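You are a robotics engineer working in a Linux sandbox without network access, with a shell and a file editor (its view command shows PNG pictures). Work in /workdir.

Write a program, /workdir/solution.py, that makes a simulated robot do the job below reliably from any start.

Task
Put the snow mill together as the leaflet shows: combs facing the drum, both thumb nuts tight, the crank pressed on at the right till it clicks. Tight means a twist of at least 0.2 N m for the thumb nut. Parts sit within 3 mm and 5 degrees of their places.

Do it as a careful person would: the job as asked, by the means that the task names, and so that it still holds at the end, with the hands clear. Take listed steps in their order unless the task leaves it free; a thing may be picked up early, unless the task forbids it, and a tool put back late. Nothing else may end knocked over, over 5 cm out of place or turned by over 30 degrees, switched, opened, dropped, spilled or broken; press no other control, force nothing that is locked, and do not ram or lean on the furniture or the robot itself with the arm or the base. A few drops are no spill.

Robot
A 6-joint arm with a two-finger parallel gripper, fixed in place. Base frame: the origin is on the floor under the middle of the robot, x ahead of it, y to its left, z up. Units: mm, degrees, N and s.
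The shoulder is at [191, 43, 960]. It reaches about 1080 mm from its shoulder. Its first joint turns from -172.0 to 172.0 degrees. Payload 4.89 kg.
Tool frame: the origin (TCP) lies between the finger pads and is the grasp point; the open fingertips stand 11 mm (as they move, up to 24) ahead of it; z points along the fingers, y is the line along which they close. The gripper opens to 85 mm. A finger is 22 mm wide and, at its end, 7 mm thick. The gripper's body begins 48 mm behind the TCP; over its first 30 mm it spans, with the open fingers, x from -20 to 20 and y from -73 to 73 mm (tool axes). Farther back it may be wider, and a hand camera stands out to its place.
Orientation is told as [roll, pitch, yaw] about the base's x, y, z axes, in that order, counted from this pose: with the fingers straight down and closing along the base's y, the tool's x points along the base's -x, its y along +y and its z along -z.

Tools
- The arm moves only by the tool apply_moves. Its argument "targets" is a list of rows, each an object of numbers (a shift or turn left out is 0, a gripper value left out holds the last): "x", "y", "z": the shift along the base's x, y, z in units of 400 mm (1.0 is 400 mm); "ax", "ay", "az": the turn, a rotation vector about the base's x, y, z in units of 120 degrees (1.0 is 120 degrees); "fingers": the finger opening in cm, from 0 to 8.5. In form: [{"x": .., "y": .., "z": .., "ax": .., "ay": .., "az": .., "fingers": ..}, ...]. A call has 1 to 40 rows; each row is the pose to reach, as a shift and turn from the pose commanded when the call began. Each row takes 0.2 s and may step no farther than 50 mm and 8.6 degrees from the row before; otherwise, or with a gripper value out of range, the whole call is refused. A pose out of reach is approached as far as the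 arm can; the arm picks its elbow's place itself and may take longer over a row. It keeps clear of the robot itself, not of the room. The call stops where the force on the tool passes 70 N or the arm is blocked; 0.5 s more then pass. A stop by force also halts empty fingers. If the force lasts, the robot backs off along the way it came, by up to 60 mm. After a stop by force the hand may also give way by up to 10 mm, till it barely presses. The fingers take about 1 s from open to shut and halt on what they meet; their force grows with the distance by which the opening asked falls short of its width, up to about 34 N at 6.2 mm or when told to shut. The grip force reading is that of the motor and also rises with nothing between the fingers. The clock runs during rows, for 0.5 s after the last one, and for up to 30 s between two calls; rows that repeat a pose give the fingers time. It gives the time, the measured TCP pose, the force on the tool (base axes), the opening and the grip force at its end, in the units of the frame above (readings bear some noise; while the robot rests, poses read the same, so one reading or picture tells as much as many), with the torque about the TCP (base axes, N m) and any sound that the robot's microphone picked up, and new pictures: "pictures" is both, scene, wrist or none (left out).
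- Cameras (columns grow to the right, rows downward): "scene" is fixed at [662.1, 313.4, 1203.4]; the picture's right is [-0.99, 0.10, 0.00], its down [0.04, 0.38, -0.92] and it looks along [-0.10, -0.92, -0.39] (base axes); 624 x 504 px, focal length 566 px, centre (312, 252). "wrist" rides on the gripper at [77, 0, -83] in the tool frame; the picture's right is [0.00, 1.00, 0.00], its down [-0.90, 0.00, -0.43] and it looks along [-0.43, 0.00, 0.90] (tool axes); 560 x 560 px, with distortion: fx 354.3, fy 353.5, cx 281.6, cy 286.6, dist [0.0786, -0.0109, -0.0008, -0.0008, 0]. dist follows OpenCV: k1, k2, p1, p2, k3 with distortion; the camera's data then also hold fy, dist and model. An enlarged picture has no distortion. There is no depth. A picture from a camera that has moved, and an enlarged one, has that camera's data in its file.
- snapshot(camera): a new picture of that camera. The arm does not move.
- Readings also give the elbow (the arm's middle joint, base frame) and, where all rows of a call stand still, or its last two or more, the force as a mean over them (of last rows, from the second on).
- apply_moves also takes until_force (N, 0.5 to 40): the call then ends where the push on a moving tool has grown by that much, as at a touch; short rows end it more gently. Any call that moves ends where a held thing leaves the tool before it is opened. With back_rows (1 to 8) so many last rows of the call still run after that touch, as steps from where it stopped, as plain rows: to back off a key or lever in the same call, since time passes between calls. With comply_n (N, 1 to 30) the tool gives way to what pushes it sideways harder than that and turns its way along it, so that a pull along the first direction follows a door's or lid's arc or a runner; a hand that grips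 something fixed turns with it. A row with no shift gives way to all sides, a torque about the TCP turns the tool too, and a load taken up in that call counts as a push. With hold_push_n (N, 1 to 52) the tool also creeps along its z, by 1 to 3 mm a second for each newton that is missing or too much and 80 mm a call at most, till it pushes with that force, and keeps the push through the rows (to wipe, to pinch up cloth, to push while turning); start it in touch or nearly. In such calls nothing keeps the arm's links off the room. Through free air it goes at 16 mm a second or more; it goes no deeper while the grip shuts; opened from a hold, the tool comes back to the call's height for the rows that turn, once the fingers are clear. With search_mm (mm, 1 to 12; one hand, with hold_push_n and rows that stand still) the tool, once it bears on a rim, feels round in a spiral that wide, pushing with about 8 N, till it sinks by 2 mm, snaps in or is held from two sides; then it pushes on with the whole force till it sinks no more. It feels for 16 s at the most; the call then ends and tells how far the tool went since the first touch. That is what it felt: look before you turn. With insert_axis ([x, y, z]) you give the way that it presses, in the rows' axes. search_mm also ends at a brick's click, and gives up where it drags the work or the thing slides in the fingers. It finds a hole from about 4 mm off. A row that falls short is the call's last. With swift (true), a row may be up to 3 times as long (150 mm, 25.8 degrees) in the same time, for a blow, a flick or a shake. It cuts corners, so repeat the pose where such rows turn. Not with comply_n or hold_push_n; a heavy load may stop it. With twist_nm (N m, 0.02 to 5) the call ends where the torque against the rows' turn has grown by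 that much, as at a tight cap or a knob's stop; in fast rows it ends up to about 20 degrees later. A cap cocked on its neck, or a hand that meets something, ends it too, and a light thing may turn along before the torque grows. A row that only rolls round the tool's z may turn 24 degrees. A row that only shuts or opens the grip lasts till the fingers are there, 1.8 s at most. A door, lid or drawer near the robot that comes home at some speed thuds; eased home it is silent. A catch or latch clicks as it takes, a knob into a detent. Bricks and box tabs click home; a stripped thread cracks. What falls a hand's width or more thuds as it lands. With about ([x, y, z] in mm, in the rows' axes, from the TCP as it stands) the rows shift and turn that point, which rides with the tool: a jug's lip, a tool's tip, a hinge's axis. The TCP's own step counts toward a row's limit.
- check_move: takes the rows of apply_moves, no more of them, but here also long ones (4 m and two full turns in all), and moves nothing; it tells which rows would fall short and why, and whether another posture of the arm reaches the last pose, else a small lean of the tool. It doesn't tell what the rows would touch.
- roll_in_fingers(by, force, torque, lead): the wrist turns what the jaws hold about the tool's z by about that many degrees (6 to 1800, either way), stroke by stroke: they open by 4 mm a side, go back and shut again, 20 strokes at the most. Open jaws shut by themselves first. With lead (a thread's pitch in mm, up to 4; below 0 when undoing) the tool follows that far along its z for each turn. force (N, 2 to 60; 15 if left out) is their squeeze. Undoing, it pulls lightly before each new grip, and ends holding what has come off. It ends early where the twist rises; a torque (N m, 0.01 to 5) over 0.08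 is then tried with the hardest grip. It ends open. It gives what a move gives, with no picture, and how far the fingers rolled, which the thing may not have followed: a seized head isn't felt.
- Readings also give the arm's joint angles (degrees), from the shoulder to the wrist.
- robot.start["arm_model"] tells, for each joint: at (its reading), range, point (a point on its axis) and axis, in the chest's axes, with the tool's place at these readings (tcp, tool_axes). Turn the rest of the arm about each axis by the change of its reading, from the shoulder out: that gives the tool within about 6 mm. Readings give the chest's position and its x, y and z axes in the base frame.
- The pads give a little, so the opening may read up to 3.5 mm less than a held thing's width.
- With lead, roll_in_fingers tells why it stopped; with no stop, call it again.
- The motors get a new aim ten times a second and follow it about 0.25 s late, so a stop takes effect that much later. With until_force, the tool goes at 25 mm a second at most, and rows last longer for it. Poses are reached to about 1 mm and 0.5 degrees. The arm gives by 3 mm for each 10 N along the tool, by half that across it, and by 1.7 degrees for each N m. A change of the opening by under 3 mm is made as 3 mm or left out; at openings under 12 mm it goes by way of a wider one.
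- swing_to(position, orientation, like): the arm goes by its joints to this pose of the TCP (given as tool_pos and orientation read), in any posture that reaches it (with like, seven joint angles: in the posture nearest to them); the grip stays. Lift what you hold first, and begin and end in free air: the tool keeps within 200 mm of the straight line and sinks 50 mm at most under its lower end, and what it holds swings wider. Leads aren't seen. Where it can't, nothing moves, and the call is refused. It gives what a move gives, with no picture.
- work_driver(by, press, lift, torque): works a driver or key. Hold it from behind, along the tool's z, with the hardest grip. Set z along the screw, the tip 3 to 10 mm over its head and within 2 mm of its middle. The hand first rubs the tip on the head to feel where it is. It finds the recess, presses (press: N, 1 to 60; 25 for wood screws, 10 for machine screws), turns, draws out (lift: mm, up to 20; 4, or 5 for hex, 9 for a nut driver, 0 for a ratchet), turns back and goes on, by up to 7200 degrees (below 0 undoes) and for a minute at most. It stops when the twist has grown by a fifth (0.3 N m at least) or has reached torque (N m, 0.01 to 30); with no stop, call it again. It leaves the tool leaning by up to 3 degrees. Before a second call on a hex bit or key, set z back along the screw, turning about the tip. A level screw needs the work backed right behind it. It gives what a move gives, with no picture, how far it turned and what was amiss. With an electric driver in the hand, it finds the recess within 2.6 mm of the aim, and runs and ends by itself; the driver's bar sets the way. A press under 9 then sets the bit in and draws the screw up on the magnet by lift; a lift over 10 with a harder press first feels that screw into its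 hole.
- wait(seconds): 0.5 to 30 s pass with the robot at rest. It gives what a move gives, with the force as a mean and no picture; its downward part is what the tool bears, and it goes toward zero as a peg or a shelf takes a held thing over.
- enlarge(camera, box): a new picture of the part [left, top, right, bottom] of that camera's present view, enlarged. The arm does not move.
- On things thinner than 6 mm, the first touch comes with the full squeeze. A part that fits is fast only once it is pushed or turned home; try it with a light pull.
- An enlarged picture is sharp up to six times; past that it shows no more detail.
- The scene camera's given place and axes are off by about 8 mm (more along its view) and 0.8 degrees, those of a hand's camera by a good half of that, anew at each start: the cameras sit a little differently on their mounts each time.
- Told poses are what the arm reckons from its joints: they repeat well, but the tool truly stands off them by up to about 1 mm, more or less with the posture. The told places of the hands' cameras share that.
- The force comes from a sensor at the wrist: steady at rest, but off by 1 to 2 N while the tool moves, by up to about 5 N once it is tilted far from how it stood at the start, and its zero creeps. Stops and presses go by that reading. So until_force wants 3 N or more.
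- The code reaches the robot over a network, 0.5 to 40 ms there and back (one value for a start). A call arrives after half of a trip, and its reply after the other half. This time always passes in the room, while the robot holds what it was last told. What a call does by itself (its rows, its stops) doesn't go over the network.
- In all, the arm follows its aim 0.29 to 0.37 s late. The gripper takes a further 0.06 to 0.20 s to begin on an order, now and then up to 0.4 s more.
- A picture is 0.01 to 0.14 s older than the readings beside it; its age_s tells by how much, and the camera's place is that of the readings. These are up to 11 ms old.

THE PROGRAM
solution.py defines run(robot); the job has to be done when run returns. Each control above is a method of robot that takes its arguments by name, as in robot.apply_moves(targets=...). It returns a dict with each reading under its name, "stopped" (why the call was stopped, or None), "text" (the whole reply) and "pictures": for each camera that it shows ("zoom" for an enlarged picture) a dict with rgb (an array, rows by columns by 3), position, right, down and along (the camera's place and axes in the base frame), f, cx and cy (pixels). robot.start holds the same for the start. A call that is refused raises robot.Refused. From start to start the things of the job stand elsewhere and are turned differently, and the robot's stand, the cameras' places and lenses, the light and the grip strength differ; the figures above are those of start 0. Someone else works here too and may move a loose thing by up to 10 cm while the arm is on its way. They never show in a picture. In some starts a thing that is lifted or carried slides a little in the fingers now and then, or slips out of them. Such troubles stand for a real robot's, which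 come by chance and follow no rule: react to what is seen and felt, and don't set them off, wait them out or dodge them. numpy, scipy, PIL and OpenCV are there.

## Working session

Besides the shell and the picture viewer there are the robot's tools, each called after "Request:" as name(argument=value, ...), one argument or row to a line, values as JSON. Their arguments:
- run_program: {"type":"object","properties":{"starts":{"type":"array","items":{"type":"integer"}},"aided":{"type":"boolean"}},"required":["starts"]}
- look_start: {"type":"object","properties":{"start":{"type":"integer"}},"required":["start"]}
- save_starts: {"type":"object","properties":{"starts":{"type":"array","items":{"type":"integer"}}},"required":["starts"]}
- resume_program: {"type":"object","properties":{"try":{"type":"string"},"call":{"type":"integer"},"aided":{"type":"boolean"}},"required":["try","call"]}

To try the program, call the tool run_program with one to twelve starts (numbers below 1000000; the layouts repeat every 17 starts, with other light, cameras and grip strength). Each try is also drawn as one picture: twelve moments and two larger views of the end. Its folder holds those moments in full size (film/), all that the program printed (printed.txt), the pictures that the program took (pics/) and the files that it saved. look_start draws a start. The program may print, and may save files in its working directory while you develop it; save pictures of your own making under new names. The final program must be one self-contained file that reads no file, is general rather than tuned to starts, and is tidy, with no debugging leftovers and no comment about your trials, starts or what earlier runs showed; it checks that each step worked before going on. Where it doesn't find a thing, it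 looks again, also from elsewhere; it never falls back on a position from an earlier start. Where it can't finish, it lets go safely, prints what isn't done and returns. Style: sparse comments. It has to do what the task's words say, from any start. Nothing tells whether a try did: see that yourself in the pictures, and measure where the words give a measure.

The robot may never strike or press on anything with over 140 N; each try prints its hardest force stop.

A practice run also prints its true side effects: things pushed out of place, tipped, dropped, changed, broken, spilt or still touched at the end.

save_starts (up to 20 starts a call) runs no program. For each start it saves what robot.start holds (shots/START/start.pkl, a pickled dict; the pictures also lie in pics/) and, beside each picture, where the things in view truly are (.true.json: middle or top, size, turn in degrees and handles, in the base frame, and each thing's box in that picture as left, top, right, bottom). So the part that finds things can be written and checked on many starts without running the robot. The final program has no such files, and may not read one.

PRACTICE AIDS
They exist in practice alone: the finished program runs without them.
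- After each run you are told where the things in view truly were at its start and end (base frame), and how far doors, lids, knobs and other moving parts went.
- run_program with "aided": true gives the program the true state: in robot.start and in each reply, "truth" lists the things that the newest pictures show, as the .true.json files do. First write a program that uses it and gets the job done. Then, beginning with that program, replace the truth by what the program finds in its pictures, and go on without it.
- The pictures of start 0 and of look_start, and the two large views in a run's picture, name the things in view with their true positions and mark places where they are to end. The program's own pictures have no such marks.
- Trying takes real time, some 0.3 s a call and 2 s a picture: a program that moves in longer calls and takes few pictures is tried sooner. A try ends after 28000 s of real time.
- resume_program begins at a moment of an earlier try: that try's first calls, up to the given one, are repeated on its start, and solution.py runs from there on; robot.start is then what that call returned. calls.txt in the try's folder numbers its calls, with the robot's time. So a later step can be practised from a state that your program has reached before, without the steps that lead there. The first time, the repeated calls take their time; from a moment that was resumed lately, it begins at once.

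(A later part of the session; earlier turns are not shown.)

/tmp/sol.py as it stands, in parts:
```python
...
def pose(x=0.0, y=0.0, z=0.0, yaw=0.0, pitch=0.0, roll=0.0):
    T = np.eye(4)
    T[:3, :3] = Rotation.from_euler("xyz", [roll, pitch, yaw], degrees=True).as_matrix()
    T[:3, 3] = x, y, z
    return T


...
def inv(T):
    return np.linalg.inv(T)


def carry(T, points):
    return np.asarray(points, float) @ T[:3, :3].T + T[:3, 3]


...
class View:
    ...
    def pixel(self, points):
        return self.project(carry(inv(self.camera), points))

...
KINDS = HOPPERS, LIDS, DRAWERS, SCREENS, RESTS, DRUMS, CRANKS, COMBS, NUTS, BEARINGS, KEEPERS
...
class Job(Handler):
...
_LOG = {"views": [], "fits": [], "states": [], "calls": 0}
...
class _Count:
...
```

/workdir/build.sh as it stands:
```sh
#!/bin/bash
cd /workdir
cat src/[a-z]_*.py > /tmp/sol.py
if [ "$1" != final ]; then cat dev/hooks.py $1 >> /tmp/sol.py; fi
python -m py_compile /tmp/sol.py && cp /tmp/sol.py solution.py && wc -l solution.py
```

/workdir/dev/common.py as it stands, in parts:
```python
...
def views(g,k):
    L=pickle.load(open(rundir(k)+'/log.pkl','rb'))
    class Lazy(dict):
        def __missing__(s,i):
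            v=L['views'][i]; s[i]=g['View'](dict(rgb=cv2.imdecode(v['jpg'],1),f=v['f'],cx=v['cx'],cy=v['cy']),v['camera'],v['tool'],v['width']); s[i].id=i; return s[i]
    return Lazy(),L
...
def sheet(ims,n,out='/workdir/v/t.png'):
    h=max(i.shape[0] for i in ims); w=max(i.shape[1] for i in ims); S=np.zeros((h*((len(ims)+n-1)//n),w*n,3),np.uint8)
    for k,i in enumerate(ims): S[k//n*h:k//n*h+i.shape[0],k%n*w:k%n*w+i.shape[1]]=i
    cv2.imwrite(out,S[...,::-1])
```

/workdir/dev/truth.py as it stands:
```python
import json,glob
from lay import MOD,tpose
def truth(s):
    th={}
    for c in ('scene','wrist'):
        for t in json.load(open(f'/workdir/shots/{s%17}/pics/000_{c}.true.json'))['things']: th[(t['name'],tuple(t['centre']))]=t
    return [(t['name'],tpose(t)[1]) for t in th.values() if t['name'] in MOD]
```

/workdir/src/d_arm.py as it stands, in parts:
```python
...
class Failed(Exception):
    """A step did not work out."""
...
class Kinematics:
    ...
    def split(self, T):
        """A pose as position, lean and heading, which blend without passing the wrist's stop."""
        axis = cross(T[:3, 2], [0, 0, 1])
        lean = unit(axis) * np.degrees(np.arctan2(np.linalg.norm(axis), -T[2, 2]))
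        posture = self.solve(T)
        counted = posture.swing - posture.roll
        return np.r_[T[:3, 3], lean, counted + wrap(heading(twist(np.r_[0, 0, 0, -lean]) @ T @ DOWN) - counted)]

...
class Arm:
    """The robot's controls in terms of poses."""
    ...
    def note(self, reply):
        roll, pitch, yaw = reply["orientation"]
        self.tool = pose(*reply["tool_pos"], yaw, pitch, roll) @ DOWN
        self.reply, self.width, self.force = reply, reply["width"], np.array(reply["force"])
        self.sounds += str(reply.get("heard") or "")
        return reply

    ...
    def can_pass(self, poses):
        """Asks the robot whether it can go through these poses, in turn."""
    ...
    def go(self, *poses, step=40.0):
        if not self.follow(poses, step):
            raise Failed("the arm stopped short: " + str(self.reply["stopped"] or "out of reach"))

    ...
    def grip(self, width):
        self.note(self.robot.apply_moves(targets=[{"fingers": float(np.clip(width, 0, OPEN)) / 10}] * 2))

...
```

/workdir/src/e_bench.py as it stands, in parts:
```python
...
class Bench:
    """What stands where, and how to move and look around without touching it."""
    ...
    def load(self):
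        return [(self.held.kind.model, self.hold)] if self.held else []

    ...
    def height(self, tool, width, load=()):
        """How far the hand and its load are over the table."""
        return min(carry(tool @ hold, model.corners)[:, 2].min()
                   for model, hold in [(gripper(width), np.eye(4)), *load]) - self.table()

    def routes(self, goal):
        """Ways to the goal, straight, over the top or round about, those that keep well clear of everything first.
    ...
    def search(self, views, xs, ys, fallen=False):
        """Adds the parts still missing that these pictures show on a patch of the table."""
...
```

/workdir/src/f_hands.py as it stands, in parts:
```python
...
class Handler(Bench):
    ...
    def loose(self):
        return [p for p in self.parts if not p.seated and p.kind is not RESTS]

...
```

```bash
cd /workdir/dev && cat > drop.py <<'EOF'

# ---- dev: drops parts on purpose
_D = dict(armed=False, rng=None, truth={}, kind=None, step=0)
_KINDS = None
_P = 0.5
_enl = Arm.picture
_getattr = _Count.__getattr__
def _ga(self, n):
    v = _getattr(self, n)
    if n != "enlarge": return v
    def f(*a, **k):
        r = v(*a, **k)
        for t in r.get("truth") or []: _D["truth"][(t["name"], tuple(t["centre"]))] = t
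        return r
    return f
_Count.__getattr__ = _ga
_travel = Bench.travel
def _ntravel(self, goal):
    if self.held and _D["armed"] and (_KINDS is None or self.held.kind.name in _KINDS):
        _D["armed"] = False; rng = _D["rng"]; arm = self.arm
        path = self.kin.path([arm.tool, *next(p for p in self.routes(goal) if arm.can_pass(p))], 44)
        k = int(rng.integers(min(len(path), 10)) if rng.random() < 0.7 else rng.integers(len(path)))
        T = path[k]; n = k
        if k > 6: arm.go(*path[:k - 6], step=44); path = path[k - 6:]; k = 6
        rows = arm.rows(self.kin.path([arm.tool, *path[:k + 2]], 48, 8))
        rows[min(k, len(rows) - 1)]["fingers"] = min(8.5, arm.width / 10 + 0.8)
        arm.note(self.robot.apply_moves(targets=rows)); arm.grip(0)
        _D["kind"] = self.held.kind; _D["truth"] = {}
        print("  DROP", self.held.kind.name, "row", n, "at", carry(inv(self.mill) @ T @ self.hold, self.held.kind.model.middle).round(), "height", round(self.height(T, arm.width, self.load())), "call", _LOG["calls"], "view", len(_LOG["views"]))
        raise Failed("dropped")
    return _travel(self, goal)
Bench.travel = _ntravel
_fa = Bench.find_again
def _nfa(self, point):
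    _fa(self, point); k = _D["kind"]
    if k:
        for t in _D["truth"].values():
            if t["name"].endswith(k.name): print("  TRUE", carry(inv(self.mill), t["centre"]).round(), {a: t[a] for a in t if a in ("size", "tilt", "yaw")})
        for p in self.loose():
            if p.kind is k: print("  EST ", carry(inv(self.mill) @ p.pose, k.model.middle).round(), "up", p.pose[2, :3].round(1))
        _D["kind"] = None
Bench.find_again = _nfa
_att2 = Job.attempt
def _natt2(self, step, *a):
    if _D["rng"] is None: _D["rng"] = np.random.default_rng(int(abs(self.robot.start["pictures"]["wrist"]["f"]) * 1000))
    _D["armed"] = _D["rng"].random() < _P
    try: _att2(self, step, *a)
    except Failed as f:
        print("SKIPPED step", len(_LOG["states"]) - 1, f)
        for k in KINDS: k.count = sum(p.kind is k for p in self.parts)
        self.doubt = None
Job.attempt = _natt2
_bprint = print
def print(*a, **k):
    if a and str(a[0]) == "   !": a = ("  !",) + a[1:]
    _bprint(*a, **k)
EOF
cd .. && ./build.sh dev/drop.py; python -c "
import json; print(json.load(open('/workdir/shots/0/pics/000_scene.true.json'))['things'][0])"
```

```text
1934 solution.py
{'name': 'snow screen', 'centre': [646.0, -267.0, 751.0], 'size': [89.0, 113.0, 22.0], 'yaw': -97.0, 'tilt': 0, 'foot_top_z': [740.0, 762.0], 'box': [228, 388, 324, 436]}
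```

Request:
run_program(
  starts=[12,15,17,20,22,24,25,27],
  aided=true,
)

```text
start 12: the program ran to its end; ended at 4755 s after 3317 calls; force stops 0; side effects: sm hopper on the floor; picture: runs/026_start12/film.png
truly, at the start (base frame, mm): snow screen middle [809.0, -345.0, 751.0], turned 44.0 degrees; snow drawer middle [913.0, -446.0, 766.0], turned -134.0 degrees; brass bearing middle [861.0, -297.0, 748.0], turned 44.0 degrees; bearing keeper middle [821.0, -541.0, 750.0], turned 11.0 degrees; steel comb middle [562.0, -376.0, 770.0], turned 12.0 degrees; brass bearing middle [777.0, -434.0, 748.0], turned 37.0 degrees; bearing keeper middle [735.0, -476.0, 750.0], turned -128.0 degrees; steel comb middle [505.0, -499.0, 770.0], turned 125.0 degrees; toothed drum middle [350.0, -562.0, 773.0], turned 137.0 degrees; mill hopper middle [576.0, -744.0, 765.0], turned 33.0 degrees; hopper lid middle [362.0, -692.0, 756.0], turned -123.0 degrees; thumb nut middle [641.0, -424.0, 749.0], turned -85.0 degrees; thumb nut middle [580.0, -461.0, 749.0], turned -129.0 degrees; mill crank middle [465.0, -586.0, 751.0], turned -128.0 degrees
truly, at the end (base frame, mm): snow screen middle [652.0, -568.0, 817.0], turned -135.0 degrees; snow drawer middle [915.0, -450.0, 766.0], turned -132.0 degrees; brass bearing middle [694.0, -543.0, 832.0], turned 45.0 degrees; bearing keeper middle [628.0, -609.0, 850.0], turned 45.0 degrees; steel comb middle [645.0, -560.0, 848.0], turned -135.0 degrees; brass bearing middle [628.0, -609.0, 832.0], turned 45.0 degrees; bearing keeper middle [693.0, -544.0, 850.0], turned -135.0 degrees; steel comb middle [678.0, -593.0, 848.0], turned 45.0 degrees; toothed drum middle [654.0, -582.0, 840.0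], turned 135.0 degrees; mill hopper middle [-81.0, -373.0, 25.0], turned 110.0 degrees; hopper lid middle [661.0, -576.0, 895.0], turned -136.0 degrees; thumb nut middle [633.0, -494.0, 873.0], turned -89.0 degrees; thumb nut middle [689.0, -658.0, 873.0], turned -121.0 degrees; mill crank middle [563.0, -620.0, 751.0], turned -17.0 degrees; drum rest middle [355.0, -554.0, 757.0], turned -133.0 degrees
SKIPPED step 0 no clear way for the hand
SKIPPED step 9 the hopper is not found
SKIPPED step 12 the crank is not found
SKIPPED step 13 the lid is not found
cpu 1158

start 15: the program ran to its end; ended at 4517 s after 2928 calls; force stops 0; side effects: none; picture: runs/026_start15/film.png
truly, at the start (base frame, mm): snow screen middle [626.0, -652.0, 751.0], turned -75.0 degrees; snow drawer middle [493.0, -840.0, 766.0], turned -122.0 degrees; brass bearing middle [483.0, -709.0, 748.0], turned -115.0 degrees; bearing keeper middle [543.0, -570.0, 750.0], turned 125.0 degrees; steel comb middle [521.0, -456.0, 770.0], turned -42.0 degrees; brass bearing middle [533.0, -736.0, 748.0], turned -136.0 degrees; bearing keeper middle [235.0, -636.0, 750.0], turned -145.0 degrees; steel comb middle [445.0, -397.0, 770.0], turned -91.0 degrees; toothed drum middle [346.0, -284.0, 773.0], turned 46.0 degrees; mill hopper middle [179.0, -482.0, 765.0], turned 51.0 degrees; hopper lid middle [213.0, -327.0, 756.0], turned 151.0 degrees; thumb nut middle [490.0, -517.0, 749.0], turned -164.0 degrees; thumb nut middle [427.0, -488.0, 749.0], turned 55.0 degrees; mill crank middle [300.0, -413.0, 751.0], turned 140.0 degrees; drum rest middle [353.0, -289.0, 757.0], turned 136.0 degrees
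truly, at the end (base frame, mm): snow screen middle [352.0, -582.0, 817.0], turned 135.0 degrees; snow drawer middle [350.0, -582.0, 772.0], turned 134.0 degrees; brass bearing middle [311.0, -558.0, 832.0], turned 135.0 degrees; bearing keeper middle [311.0, -558.0, 850.0], turned 136.0 degrees; steel comb middle [465.0, -585.0, 749.0], turned 122.0 degrees; toothed drum middle [338.0, -585.0, 840.0], turned 46.0 degrees; mill hopper middle [344.0, -590.0, 885.0], turned -45.0 degrees; hopper lid middle [343.0, -590.0, 918.0], turned 135.0 degrees; thumb nut middle [503.0, -606.0, 750.0], turned -138.0 degrees; thumb nut middle [261.0, -619.0, 873.0], turned -133.0 degrees; mill crank middle [294.0, -456.0, 751.0], turned -168.0 degrees; leaflet middle [115.0, -728.0, 873.0], turned 139.0 degrees
SKIPPED step 5 no way to bring the comb to the mill
SKIPPED step 6 the drum is not found
SKIPPED step 11 the thumb nut is not found
SKIPPED step 12 the crank is not where the fingers went for it
cpu 1151

start 17: the program ran to its end; ended at 4130 s after 2730 calls; force stops 0; side effects: sm nut0 on the floor; picture: runs/026_start17/film.png
truly, at the start (base frame, mm): snow screen middle [646.0, -267.0, 751.0], turned -97.0 degrees; snow drawer middle [756.0, -569.0, 766.0], turned -155.0 degrees; brass bearing middle [670.0, -425.0, 748.0], turned -57.0 degrees; bearing keeper middle [739.0, -391.0, 750.0], turned 155.0 degrees; steel comb middle [457.0, -439.0, 770.0], turned 162.0 degrees; brass bearing middle [676.0, -683.0, 748.0], turned 47.0 degrees; bearing keeper middle [837.0, -455.0, 750.0], turned 129.0 degrees; steel comb middle [359.0, -514.0, 770.0], turned 154.0 degrees; toothed drum middle [255.0, -593.0, 773.0], turned 123.0 degrees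; mill hopper middle [502.0, -763.0, 765.0], turned -126.0 degrees; hopper lid middle [327.0, -705.0, 756.0], turned -121.0 degrees; thumb nut middle [569.0, -450.0, 749.0], turned -160.0 degrees; thumb nut middle [446.0, -519.0, 749.0], turned 1.0 degrees; mill crank middle [422.0, -620.0, 751.0], turned -125.0 degrees; speed knob middle [884.0, 0.0, 750.0], turned 45.0 degrees
truly, at the end (base frame, mm): snow screen middle [582.0, -567.0, 817.0], turned -135.0 degrees; snow drawer middle [584.0, -568.0, 772.0], turned -135.0 degrees; bearing keeper middle [623.0, -544.0, 850.0], turned -135.0 degrees; brass bearing middle [623.0, -544.0, 832.0], turned -135.0 degrees; toothed drum middle [218.0, -603.0, 777.0], turned 2.0 degrees; mill hopper middle [591.0, -576.0, 885.0], turned -135.0 degrees; hopper lid middle [590.0, -576.0, 918.0], turned -135.0 degrees; thumb nut middle [619.0, -658.0, 873.0], turned -16.0 degrees; mill crank middle [349.0, -564.0, 751.0], turned -45.0 degrees; leaflet middle [805.0, -783.0, 873.0], turned -136.0 degrees
SKIPPED step 6 the drum is not found
SKIPPED step 11 the thumb nut is not found
SKIPPED step 12 the crank does not click
cpu 1069

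start 20: the program ran to its end; ended at 4073 s after 2329 calls; force stops 0; side effects: none; picture: runs/026_start20/film.png
truly, at the start (base frame, mm): snow screen middle [586.0, -295.0, 751.0], turned -153.0 degrees; snow drawer middle [655.0, -488.0, 766.0], turned -76.0 degrees; brass bearing middle [779.0, -539.0, 748.0], turned -148.0 degrees; bearing keeper middle [515.0, -365.0, 750.0], turned 54.0 degrees; steel comb middle [380.0, -428.0, 770.0], turned -122.0 degrees; brass bearing middle [466.0, -308.0, 748.0], turned -112.0 degrees; bearing keeper middle [644.0, -646.0, 750.0], turned -159.0 degrees; steel comb middle [302.0, -491.0, 770.0], turned -179.0 degrees; toothed drum middle [200.0, -570.0, 773.0], turned 133.0 degrees; mill hopper middle [419.0, -773.0, 765.0], turned 118.0 degrees; hopper lid middle [239.0, -699.0, 756.0], turned -130.0 degrees; thumb nut middle [526.0, -434.0, 749.0], turned 69.0 degrees; thumb nut middle [464.0, -398.0, 749.0], turned 175.0 degrees; mill crank middle [350.0, -624.0, 751.0], turned -131.0 degrees
truly, at the end (base frame, mm): snow screen middle [511.0, -567.0, 817.0], turned -135.0 degrees; snow drawer middle [512.0, -570.0, 772.0], turned 45.0 degrees; bearing keeper middle [552.0, -544.0, 850.0], turned -135.0 degrees; brass bearing middle [553.0, -544.0, 832.0], turned -135.0 degrees; toothed drum middle [210.0, -577.0, 780.0], turned 135.0 degrees; mill hopper middle [519.0, -576.0, 885.0], turned -135.0 degrees; hopper lid middle [519.0, -576.0, 918.0], turned -135.0 degrees; thumb nut middle [538.0, -422.0, 752.0], turned 137.0 degrees; thumb nut middle [548.0, -658.0, 873.0], turned 142.0 degrees; mill crank middle [396.0, -631.0, 751.0], turned -70.0 degrees; leaflet middle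 [766.0, -743.0, 873.0], turned -136.0 degrees
truly, parts that move: light switch rocker turns from -7 (shut) to 7 (open) degrees: 7 at the start, 7 to 7 on the way, 7 at the end
SKIPPED step 6 the drum is not found
SKIPPED step 11 the thumb nut is not found
SKIPPED step 12 no way to bring the crank to the mill
cpu 1329

start 22: the program ran to its end; ended at 3426 s after 2149 calls; force stops 0; side effects: sm nut1 was dropped, not set down; sm drum was dropped, not set down; sm comb1 was dropped, not set down; picture: runs/026_start22/film.png
truly, at the start (base frame, mm): snow screen middle [611.0, -330.0, 751.0], turned 64.0 degrees; snow drawer middle [622.0, -530.0, 766.0], turned 140.0 degrees; brass bearing middle [501.0, -428.0, 748.0], turned 59.0 degrees; bearing keeper middle [469.0, -372.0, 750.0], turned -132.0 degrees; steel comb middle [345.0, -408.0, 770.0], turned -135.0 degrees; brass bearing middle [397.0, -434.0, 748.0], turned -107.0 degrees; bearing keeper middle [423.0, -270.0, 750.0], turned -89.0 degrees; steel comb middle [268.0, -476.0, 770.0], turned -30.0 degrees; toothed drum middle [157.0, -539.0, 773.0], turned 134.0 degrees; mill hopper middle [353.0, -775.0, 765.0], turned 18.0 degrees; hopper lid middle [152.0, -728.0, 756.0], turned 131.0 degrees; thumb nut middle [505.0, -515.0, 749.0], turned -34.0 degrees; thumb nut middle [363.0, -500.0, 749.0], turned 67.0 degrees; mill crank middle [251.0, -618.0, 751.0], turned -130.0 degrees; drum rest middle [163.0, -532.0, 757.0], turned -136.0 degrees
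truly, at the end (base frame, mm): snow screen middle [440.0, -567.0, 817.0], turned -135.0 degrees; snow drawer middle [442.0, -569.0, 772.0], turned -135.0 degrees; brass bearing middle [482.0, -544.0, 832.0], turned 45.0 degrees; bearing keeper middle [482.0, -544.0, 850.0], turned -135.0 degrees; toothed drum middle [443.0, -583.0, 840.0], turned 135.0 degrees; mill hopper middle [448.0, -576.0, 885.0], turned 45.0 degrees; hopper lid middle [448.0, -576.0, 918.0], turned 135.0 degrees; thumb nut middle [489.0, -476.0, 751.0], turned -10.0 degrees; thumb nut middle [409.0, -353.0, 752.0], turned 137.0 degrees; mill crank middle [330.0, -627.0, 751.0], turned -61.0 degrees; leaflet middle [670.0, -790.0, 873.0], turned -134.0 degrees
truly, parts that move: light switch rocker turns from -7 (shut) to 7 (open) degrees: 7 at the start, 7 to 7 on the way, 7 at the end
SKIPPED step 10 no way to bring the thumb nut to the mill
SKIPPED step 11 no way to bring the thumb nut to the mill
SKIPPED step 12 no way to bring the crank to the mill
cpu 924

start 24: the program ran to its end; ended at 4592 s after 3033 calls; force stops 0; side effects: sm comb1 was dropped, not set down; sm drum was dropped, not set down; sm nut1 was dropped, not set down; picture: runs/026_start24/film.png
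truly, at the start (base frame, mm): snow screen middle [587.0, -332.0, 751.0], turned -30.0 degrees; snow drawer middle [656.0, -588.0, 766.0], turned -57.0 degrees; brass bearing middle [272.0, -581.0, 748.0], turned 6.0 degrees; bearing keeper middle [335.0, -512.0, 750.0], turned 90.0 degrees; steel comb middle [517.0, -466.0, 770.0], turned 150.0 degrees; brass bearing middle [602.0, -488.0, 748.0], turned 129.0 degrees; bearing keeper middle [702.0, -440.0, 750.0], turned 101.0 degrees; steel comb middle [367.0, -559.0, 770.0], turned -132.0 degrees; toothed drum middle [212.0, -676.0, 773.0], turned 143.0 degrees; mill hopper middle [493.0, -832.0, 765.0], turned 149.0 degrees; hopper lid middle [292.0, -807.0, 756.0], turned -118.0 degrees; thumb nut middle [446.0, -498.0, 749.0], turned -117.0 degrees; thumb nut middle [394.0, -609.0, 749.0], turned 23.0 degrees; mill crank middle [345.0, -699.0, 751.0], turned -139.0 degrees
truly, at the end (base frame, mm): snow screen middle [510.0, -639.0, 817.0], turned -135.0 degrees; snow drawer middle [512.0, -640.0, 772.0], turned -135.0 degrees; bearing keeper middle [552.0, -615.0, 850.0], turned 45.0 degrees; brass bearing middle [553.0, -615.0, 832.0], turned -135.0 degrees; toothed drum middle [230.0, -674.0, 780.0], turned 141.0 degrees; mill hopper middle [519.0, -647.0, 885.0], turned 45.0 degrees; hopper lid middle [519.0, -647.0, 918.0], turned -135.0 degrees; thumb nut middle [548.0, -729.0, 873.0], turned 112.0 degrees; thumb nut middle [376.0, -610.0, 752.0], turned 125.0 degrees; mill crank middle [632.0, -535.0, 751.0], turned -45.0 degrees; leaflet middle [782.0, -813.0, 873.0], turned -135.0 degrees
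SKIPPED step 6 the drum is not found
SKIPPED step 11 the thumb nut is not found
SKIPPED step 12 the crank does not click
cpu 1196

start 25: the program did not end by itself; ended at 894 s after 504 calls; force stops 0; side effects: none; picture: runs/026_start25/film.png
truly, at the start (base frame, mm): snow screen middle [599.0, -395.0, 751.0], turned 44.0 degrees; snow drawer middle [670.0, -524.0, 766.0], turned -72.0 degrees; brass bearing middle [405.0, -567.0, 748.0], turned -60.0 degrees; bearing keeper middle [477.0, -371.0, 750.0], turned -31.0 degrees; steel comb middle [498.0, -455.0, 770.0], turned 55.0 degrees; brass bearing middle [502.0, -315.0, 748.0], turned -17.0 degrees; bearing keeper middle [707.0, -658.0, 750.0], turned 21.0 degrees; steel comb middle [324.0, -513.0, 770.0], turned -140.0 degrees; toothed drum middle [210.0, -664.0, 773.0], turned 128.0 degrees; mill hopper middle [418.0, -836.0, 765.0], turned 179.0 degrees; hopper lid middle [240.0, -781.0, 756.0], turned -135.0 degrees; thumb nut middle [522.0, -501.0, 749.0], turned 69.0 degrees; thumb nut middle [366.0, -597.0, 749.0], turned -133.0 degrees; mill crank middle [333.0, -680.0, 751.0], turned -131.0 degrees; speed knob middle [813.0, -71.0, 750.0], turned 45.0 degrees
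truly, at the end (base frame, mm): snow screen middle [599.0, -395.0, 751.0], turned 44.0 degrees; snow drawer middle [541.0, -514.0, 770.0], turned 96.0 degrees; brass bearing middle [437.0, -616.0, 754.0], turned -104.0 degrees; bearing keeper middle [477.0, -371.0, 750.0], turned -31.0 degrees; steel comb middle [483.0, -444.0, 770.0], turned 26.0 degrees; brass bearing middle [502.0, -315.0, 748.0], turned -17.0 degrees; bearing keeper middle [707.0, -658.0, 750.0], turned 21.0 degrees; steel comb middle [324.0, -513.0, 770.0], turned -140.0 degrees; toothed drum middle [210.0, -664.0, 773.0], turned 128.0 degrees; mill hopper middle [418.0, -836.0, 765.0], turned 179.0 degrees; hopper lid middle [240.0, -781.0, 756.0], turned -135.0 degrees; thumb nut middle [366.0, -597.0, 749.0], turned -133.0 degrees; mill crank middle [333.0, -680.0, 751.0], turned -131.0 degrees; drum rest middle [216.0, -658.0, 757.0], turned -142.0 degrees

start 27: the program ran to its end; ended at 3656 s after 2322 calls; force stops 0; side effects: none; picture: runs/026_start27/film.png
truly, at the start (base frame, mm): snow screen middle [646.0, -436.0, 751.0], turned 121.0 degrees; snow drawer middle [820.0, -492.0, 766.0], turned 30.0 degrees; brass bearing middle [385.0, -456.0, 748.0], turned 38.0 degrees; bearing keeper middle [719.0, -519.0, 750.0], turned -89.0 degrees; steel comb middle [498.0, -460.0, 770.0], turned -144.0 degrees; brass bearing middle [545.0, -383.0, 748.0], turned -27.0 degrees; bearing keeper middle [703.0, -237.0, 750.0], turned 91.0 degrees; steel comb middle [360.0, -505.0, 770.0], turned -23.0 degrees; toothed drum middle [226.0, -618.0, 773.0], turned 135.0 degrees; mill hopper middle [398.0, -784.0, 765.0], turned -40.0 degrees; hopper lid middle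 [280.0, -716.0, 756.0], turned -136.0 degrees; thumb nut middle [577.0, -508.0, 749.0], turned -60.0 degrees; thumb nut middle [423.0, -556.0, 749.0], turned 63.0 degrees; mill crank middle [375.0, -638.0, 751.0], turned -145.0 degrees; speed knob middle [849.0, -35.0, 750.0], turned 45.0 degrees
truly, at the end (base frame, mm): snow screen middle [547.0, -602.0, 817.0], turned -135.0 degrees; snow drawer middle [548.0, -604.0, 772.0], turned -135.0 degrees; bearing keeper middle [523.0, -644.0, 850.0], turned -136.0 degrees; brass bearing middle [523.0, -645.0, 832.0], turned 45.0 degrees; toothed drum middle [236.0, -621.0, 780.0], turned 138.0 degrees; mill hopper middle [555.0, -611.0, 885.0], turned 45.0 degrees; hopper lid middle [555.0, -611.0, 918.0], turned -135.0 degrees; thumb nut middle [527.0, -530.0, 873.0], turned -15.0 degrees; thumb nut middle [583.0, -694.0, 873.0], turned 39.0 degrees; mill crank middle [667.0, -500.0, 751.0], turned -45.0 degrees; leaflet middle [695.0, -891.0, 873.0], turned -137.0 degrees
SKIPPED step 6 the drum is not found
SKIPPED step 12 the crank does not click
cpu 648
```

```bash
cd /workdir; ls runs/026_start25; tail -5 runs/026_start25/printed.txt; tail -4 runs/026_start25/calls.txt | cut -c1-200; cat > dev/drops.py <<'EOF'
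import sys,glob,re
for r in sorted(glob.glob('/workdir/runs/%s_*'%sys.argv[1])):
    print('##',r.split('/')[-1]); L=open(r+'/log.txt').read().splitlines(); out=None
    for l in L:
        if l.startswith('  == step'):
            if out: print(' '.join(out)[:int(sys.argv[2]) if len(sys.argv)>2 else 330])
            out=None
        elif l.startswith('  DROP'): out=[re.sub(r'\s+',' ',re.sub(r'row \d+ |call \d+ ','',l[7:]))]
        elif out is not None:
            if l.startswith('  TRUE'): m=re.search(r"(\[.*?\]).*tilt': (\d+)",l); out.append('T'+re.sub(r'\s+',' ',m[1])+'t'+m[2])
            elif l.startswith('  EST'): out.append('E'+re.sub(r'\s+',' ',l[6:]))
            elif l.startswith('  !') and 'dropped' not in l and 'slipped' not in l:
                t='!'+l[4:].split(' (call')[0][-26:]
                if out[-1]!=t: out.append(t)
            elif l.startswith('SKIP'): out.insert(0,'SKIP')
    if out: print(' '.join(out)[:330])
EOF
python dev/drops.py 026 | sed 's/\.\([] ]\)/\1/g; s/\[ /[/g'
```

```text
calls.txt
film
film.png
log.txt
pics
printed.txt
search.txt
solution.py
501 890.7 s check_move
502 892.6 s apply_moves
503 893.6 s wait
504 893.6 s enlarge
## 026_start12
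SKIP thumb nut at [-123 -155 52] height 43 view 18 T[-93 -122 10]t0 T[-95 -151 10]t0 E [-93 -122 10] up [-0 -0 1] E [-96 -151 10] up [-0 -0 1] !no clear way for the hand
drawer at [-270 86 68] height 43 view 32 T[-268 91 26]t0 E [-268 91 26] up [-0 -0 1]
comb at [-70 -212 149] height 120 view 54 T[-70 -210 31]t0 T[0 24 109]t0 E [-70 -210 30] up [0 0 1]
drum at [209 -232 98] height 81 view 64 T[212 -231 34]t90 E [212 -232 33] up [-0 -0 1]
keeper at [-124 -18 52] height 42 view 78 T[47 -0 111]t0 T[-112 -20 11]t0 E [-112 -21 10] up [-0 0 1]
SKIP hopper at [84 28 183] height 157 view 88 T[382 -669 -714]t180 !the hopper is not found
thumb nut at [-93 -124 103] height 94 view 275 T[-93 -123 10]t0 T[38 78 134]t0 E [-93 -123 9] up [-0 -0 1]
SKIP crank at [135 -37 54] height 36 view 285 T[97 -39 12]t93 !the crank is not found
SKIP lid at [124 -55 194] height 178 view 465 T[160 -80 17]t0 E [160 -80 16] up [-0 -0 1] !he lid is not in its place !the lid is not found
## 026_start15
thumb nut at [-100 10 182] height 172 view 24 T[-52 -156 10]t0 T[-180 106 10]t180 E [-180 106 10] up [-0 0 -1] E [-52 -156 10] up [-0 -0 1]
screen at [-316 -158 127] height 116 view 47 T[-321 -157 11]t0 E [-320 -157 11] up [0 0 1]
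SKIP comb at [-25 -205 188] height 158 view 69 T[-82 -90 10]t103 T[0 22 109]t0 E [206 214 9] up [-0 -1 0] !bring the comb to the mill
SKIP drum at [132 -130 75] height 58 view 264 T[144 -124 18]t90 E [144 -123 18] up [-0 -0 1] !the drum is not found
keeper at [26 100 182] height 172 view 433 T[45 -0 111]t0 T[49 124 11]t180 E [49 123 10] up [0 -0 -1]
hopper at [193 38 144] height 119 view 449 T[193 37 26]t0 E [194 38 26] up [-0 -0 1]
SKIP crank at [155 -79 52] height 35 view 486 T[130 -60 12]t88 E [129 -60 12] up [0 -0 1] !re the fingers went for it
## 026_start17
comb at [-73 -173 72] height 43 view 24 T[-91 -191 9]t90 T[120 -207 31]t0 E [119 -208 31] up [0 -0 1] E [-91 -192 10] up [0 1 0] !se is now the measured one
screen at [-172 -156 52] height 42 view 42 T[-200 -167 11]t0 E [-200 -167 10] up [-0 0 1]
comb at [-122 -188 54] height 23 view 66 T[-107 -189 9]t90 T[-1 23 109]t1 E [-108 -190 9] up [-0 1 0]
SKIP drum at [230 -208 169] height 151 view 78 T[282 -244 39]t86 !the drum is not found
keeper at [-197 -20 153] height 144 view 262 T[-199 -20 10]t0 T[46 1 111]t0 E [-199 -21 9] up [0 0 1]
hopper at [194 70 145] height 118 view 272 T[195 70 27]t0 E [195 69 26] up [-0 -0 1]
SKIP thumb nut at [-68 -100 168] height 159 view 286 T[282 297 -725]t90 T[37 78 134]t0 !the thumb nut is not found
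## 026_start20
drawer at [-39 -65 201] height 175 view 24 T[-298 58 27]t180 E [-300 58 24] up [-0 0 1]
screen at [-229 -155 53] height 42 view 63 T[-237 -157 13]t0 E [-237 -156 12] up [-0 0 1]
comb at [-4 -127 188] height 158 view 108 T[4 -184 10]t90 T[2 23 109]t0 E [3 -183 10] up [0 1 -0]
SKIP drum at [204 -213 168] height 151 view 146 T[220 -221 41]t90 !the drum is not found
keeper at [-106 -91 154] height 144 view 372 T[-164 -138 12]t180 T[48 -1 111]t0 E [-166 -137 10] up [-0 -0 -1]
hopper at [211 68 144] height 119 view 386 T[212 67 26]t0 E [211 68 25] up [0 -0 1]
SKIP crank at [152 -72 52] height 36 view 418 T[127 -50 12]t88 E [125 -49 12] up [0 -0 1] !ring the crank to the mill
## 026_start22
thumb nut at [-94 -170 132] height 122 view 24 T[-83 -4 10]t0 T[-89 -166 10]t0 E [-84 -3 10] up [-0 0 1] E [-89 -166 10] up [-0 0 1]
screen at [-289 -60 127] height 116 view 43 T[-291 -60 12]t0 E [-290 -60 11] up [0 -0 1]
comb at [70 -92 173] height 143 view 65 T[0 23 109]t0 T[83 -106 31]t0 E [83 -106 30] up [-0 0 1]
drum at [165 -212 168] height 151 view 75 T[194 -166 19]t90 E [194 -166 18] up [-0 0 1]
keeper at [-157 -172 153] height 144 view 97 T[46 -0 111]t0 T[-172 -196 11]t0 E [-172 -196 10] up [-0 0 1] !se is now the measured one
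hopper at [209 73 144] height 118 view 113 T[208 72 26]t0 E [208 72 25] up [0 -0 1]
SKIP crank at [166 -88 53] height 36 view 353 T[120 -48 12]t88 E [119 -48 11] up [0 -0 1] !ring the crank to the mill
## 026_start24
thumb nut at [-125 -186 67] height 57 view 18 T[-122 -193 10]t0 T[62 -115 10]t0 E [62 -115 10] up [-0 -0 1] E [-122 -193 10] up [-0 -0 1]
screen at [-270 -172 83] height 72 view 32 T[-259 -167 11]t0 E [-260 -167 10] up [-0 0 1] !n met something on its way
comb at [-143 -114 173] height 143 view 59 T[1 24 109]t1 T[-107 -129 10]t90 E [-107 -129 10] up [-0 1 -0] !se is now the measured one
SKIP drum at [218 -181 168] height 151 view 87 T[224 -185 41]t90 !the drum is not found
keeper at [18 -178 168] height 159 view 277 T[18 -178 11]t0 T[46 -0 111]t0 E [17 -179 10] up [-0 0 1]
hopper at [148 107 144] height 118 view 287 T[149 117 26]t0 E [149 118 26] up [-0 -0 1]
SKIP thumb nut at [22 -95 168] height 159 view 301 T[38 78 134]t0 T[76 -127 13]t90 !the thumb nut is not found
## 026_start25
drawer at [-59 -64 201] height 175 view 41 T[-109 -79 31]t177 !the drawer is not found
## 026_start27
drawer at [-263 70 68] height 43 view 18 T[-268 101 26]t0 E [-267 101 26] up [0 0 1]
screen at [-189 -60 128] height 117 view 34 T[-198 -49 12]t0 E [-198 -49 11] up [0 -0 1]
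comb at [9 -172 55] height 29 view 68 T[-0 23 109]t1 T[28 -166 10]t90 E [28 -165 10] up [0 1 -0]
SKIP drum at [218 -210 168] height 151 view 80 T[232 -219 41]t90 !the drum is not found
keeper at [-300 -126 153] height 144 view 261 T[46 -0 111]t0 T[-313 -131 10]t0 E [-312 -131 9] up [-0 0 1]
hopper at [232 11 144] height 119 view 271 T[231 12 26]t0 E [232 12 25] up [0 0 1]
thumb nut at [-125 -60 81] height 72 view 285 T[-123 -59 10]t0 T[38 78 134]t0 E [-123 -60 10] up [-0 -0 1]
```

```bash
cd /workdir/dev && free -g | head -2; cat > /tmp/q7.py <<'EOF'
from fake import *
cases=[('20',146,[220,-221,41]),('24',87,[224,-185,41]),('27',80,[232,-219,41]),('17',78,[282,-244,39]),('15',69,[-82,-90,10]),('24',301,[76,-127,13]),('12',285,[97,-39,12]),('15',486,[130,-60,12])]
ims=[]
for s,i,p in cases:
    V,L=views(g,'026_start'+s); M=L['states'][0]['mill']
    for k in (i,i+1):
        v=V[k]; px=v.pixel(carry(M,p)); r=int(85*v.f/np.linalg.norm(carry(M,p)-v.camera[:3,3]))
        if k==i+1 and cases.index((s,i,p))<4 and 0: continue
        im=cv2.getRectSubPix(v.rgb,(2*r,2*r),tuple(map(float,px))); im=cv2.resize(im,(300,300),interpolation=cv2.INTER_AREA); cv2.putText(im,f'{s} {k}',(4,14),0,.45,(255,0,0)); ims.append(im)
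sheet(ims,4)
EOF
./py /tmp/q7.py
```

```text
               total        used        free      shared  buff/cache   available
Mem:               3           0           3           0           0           3
```

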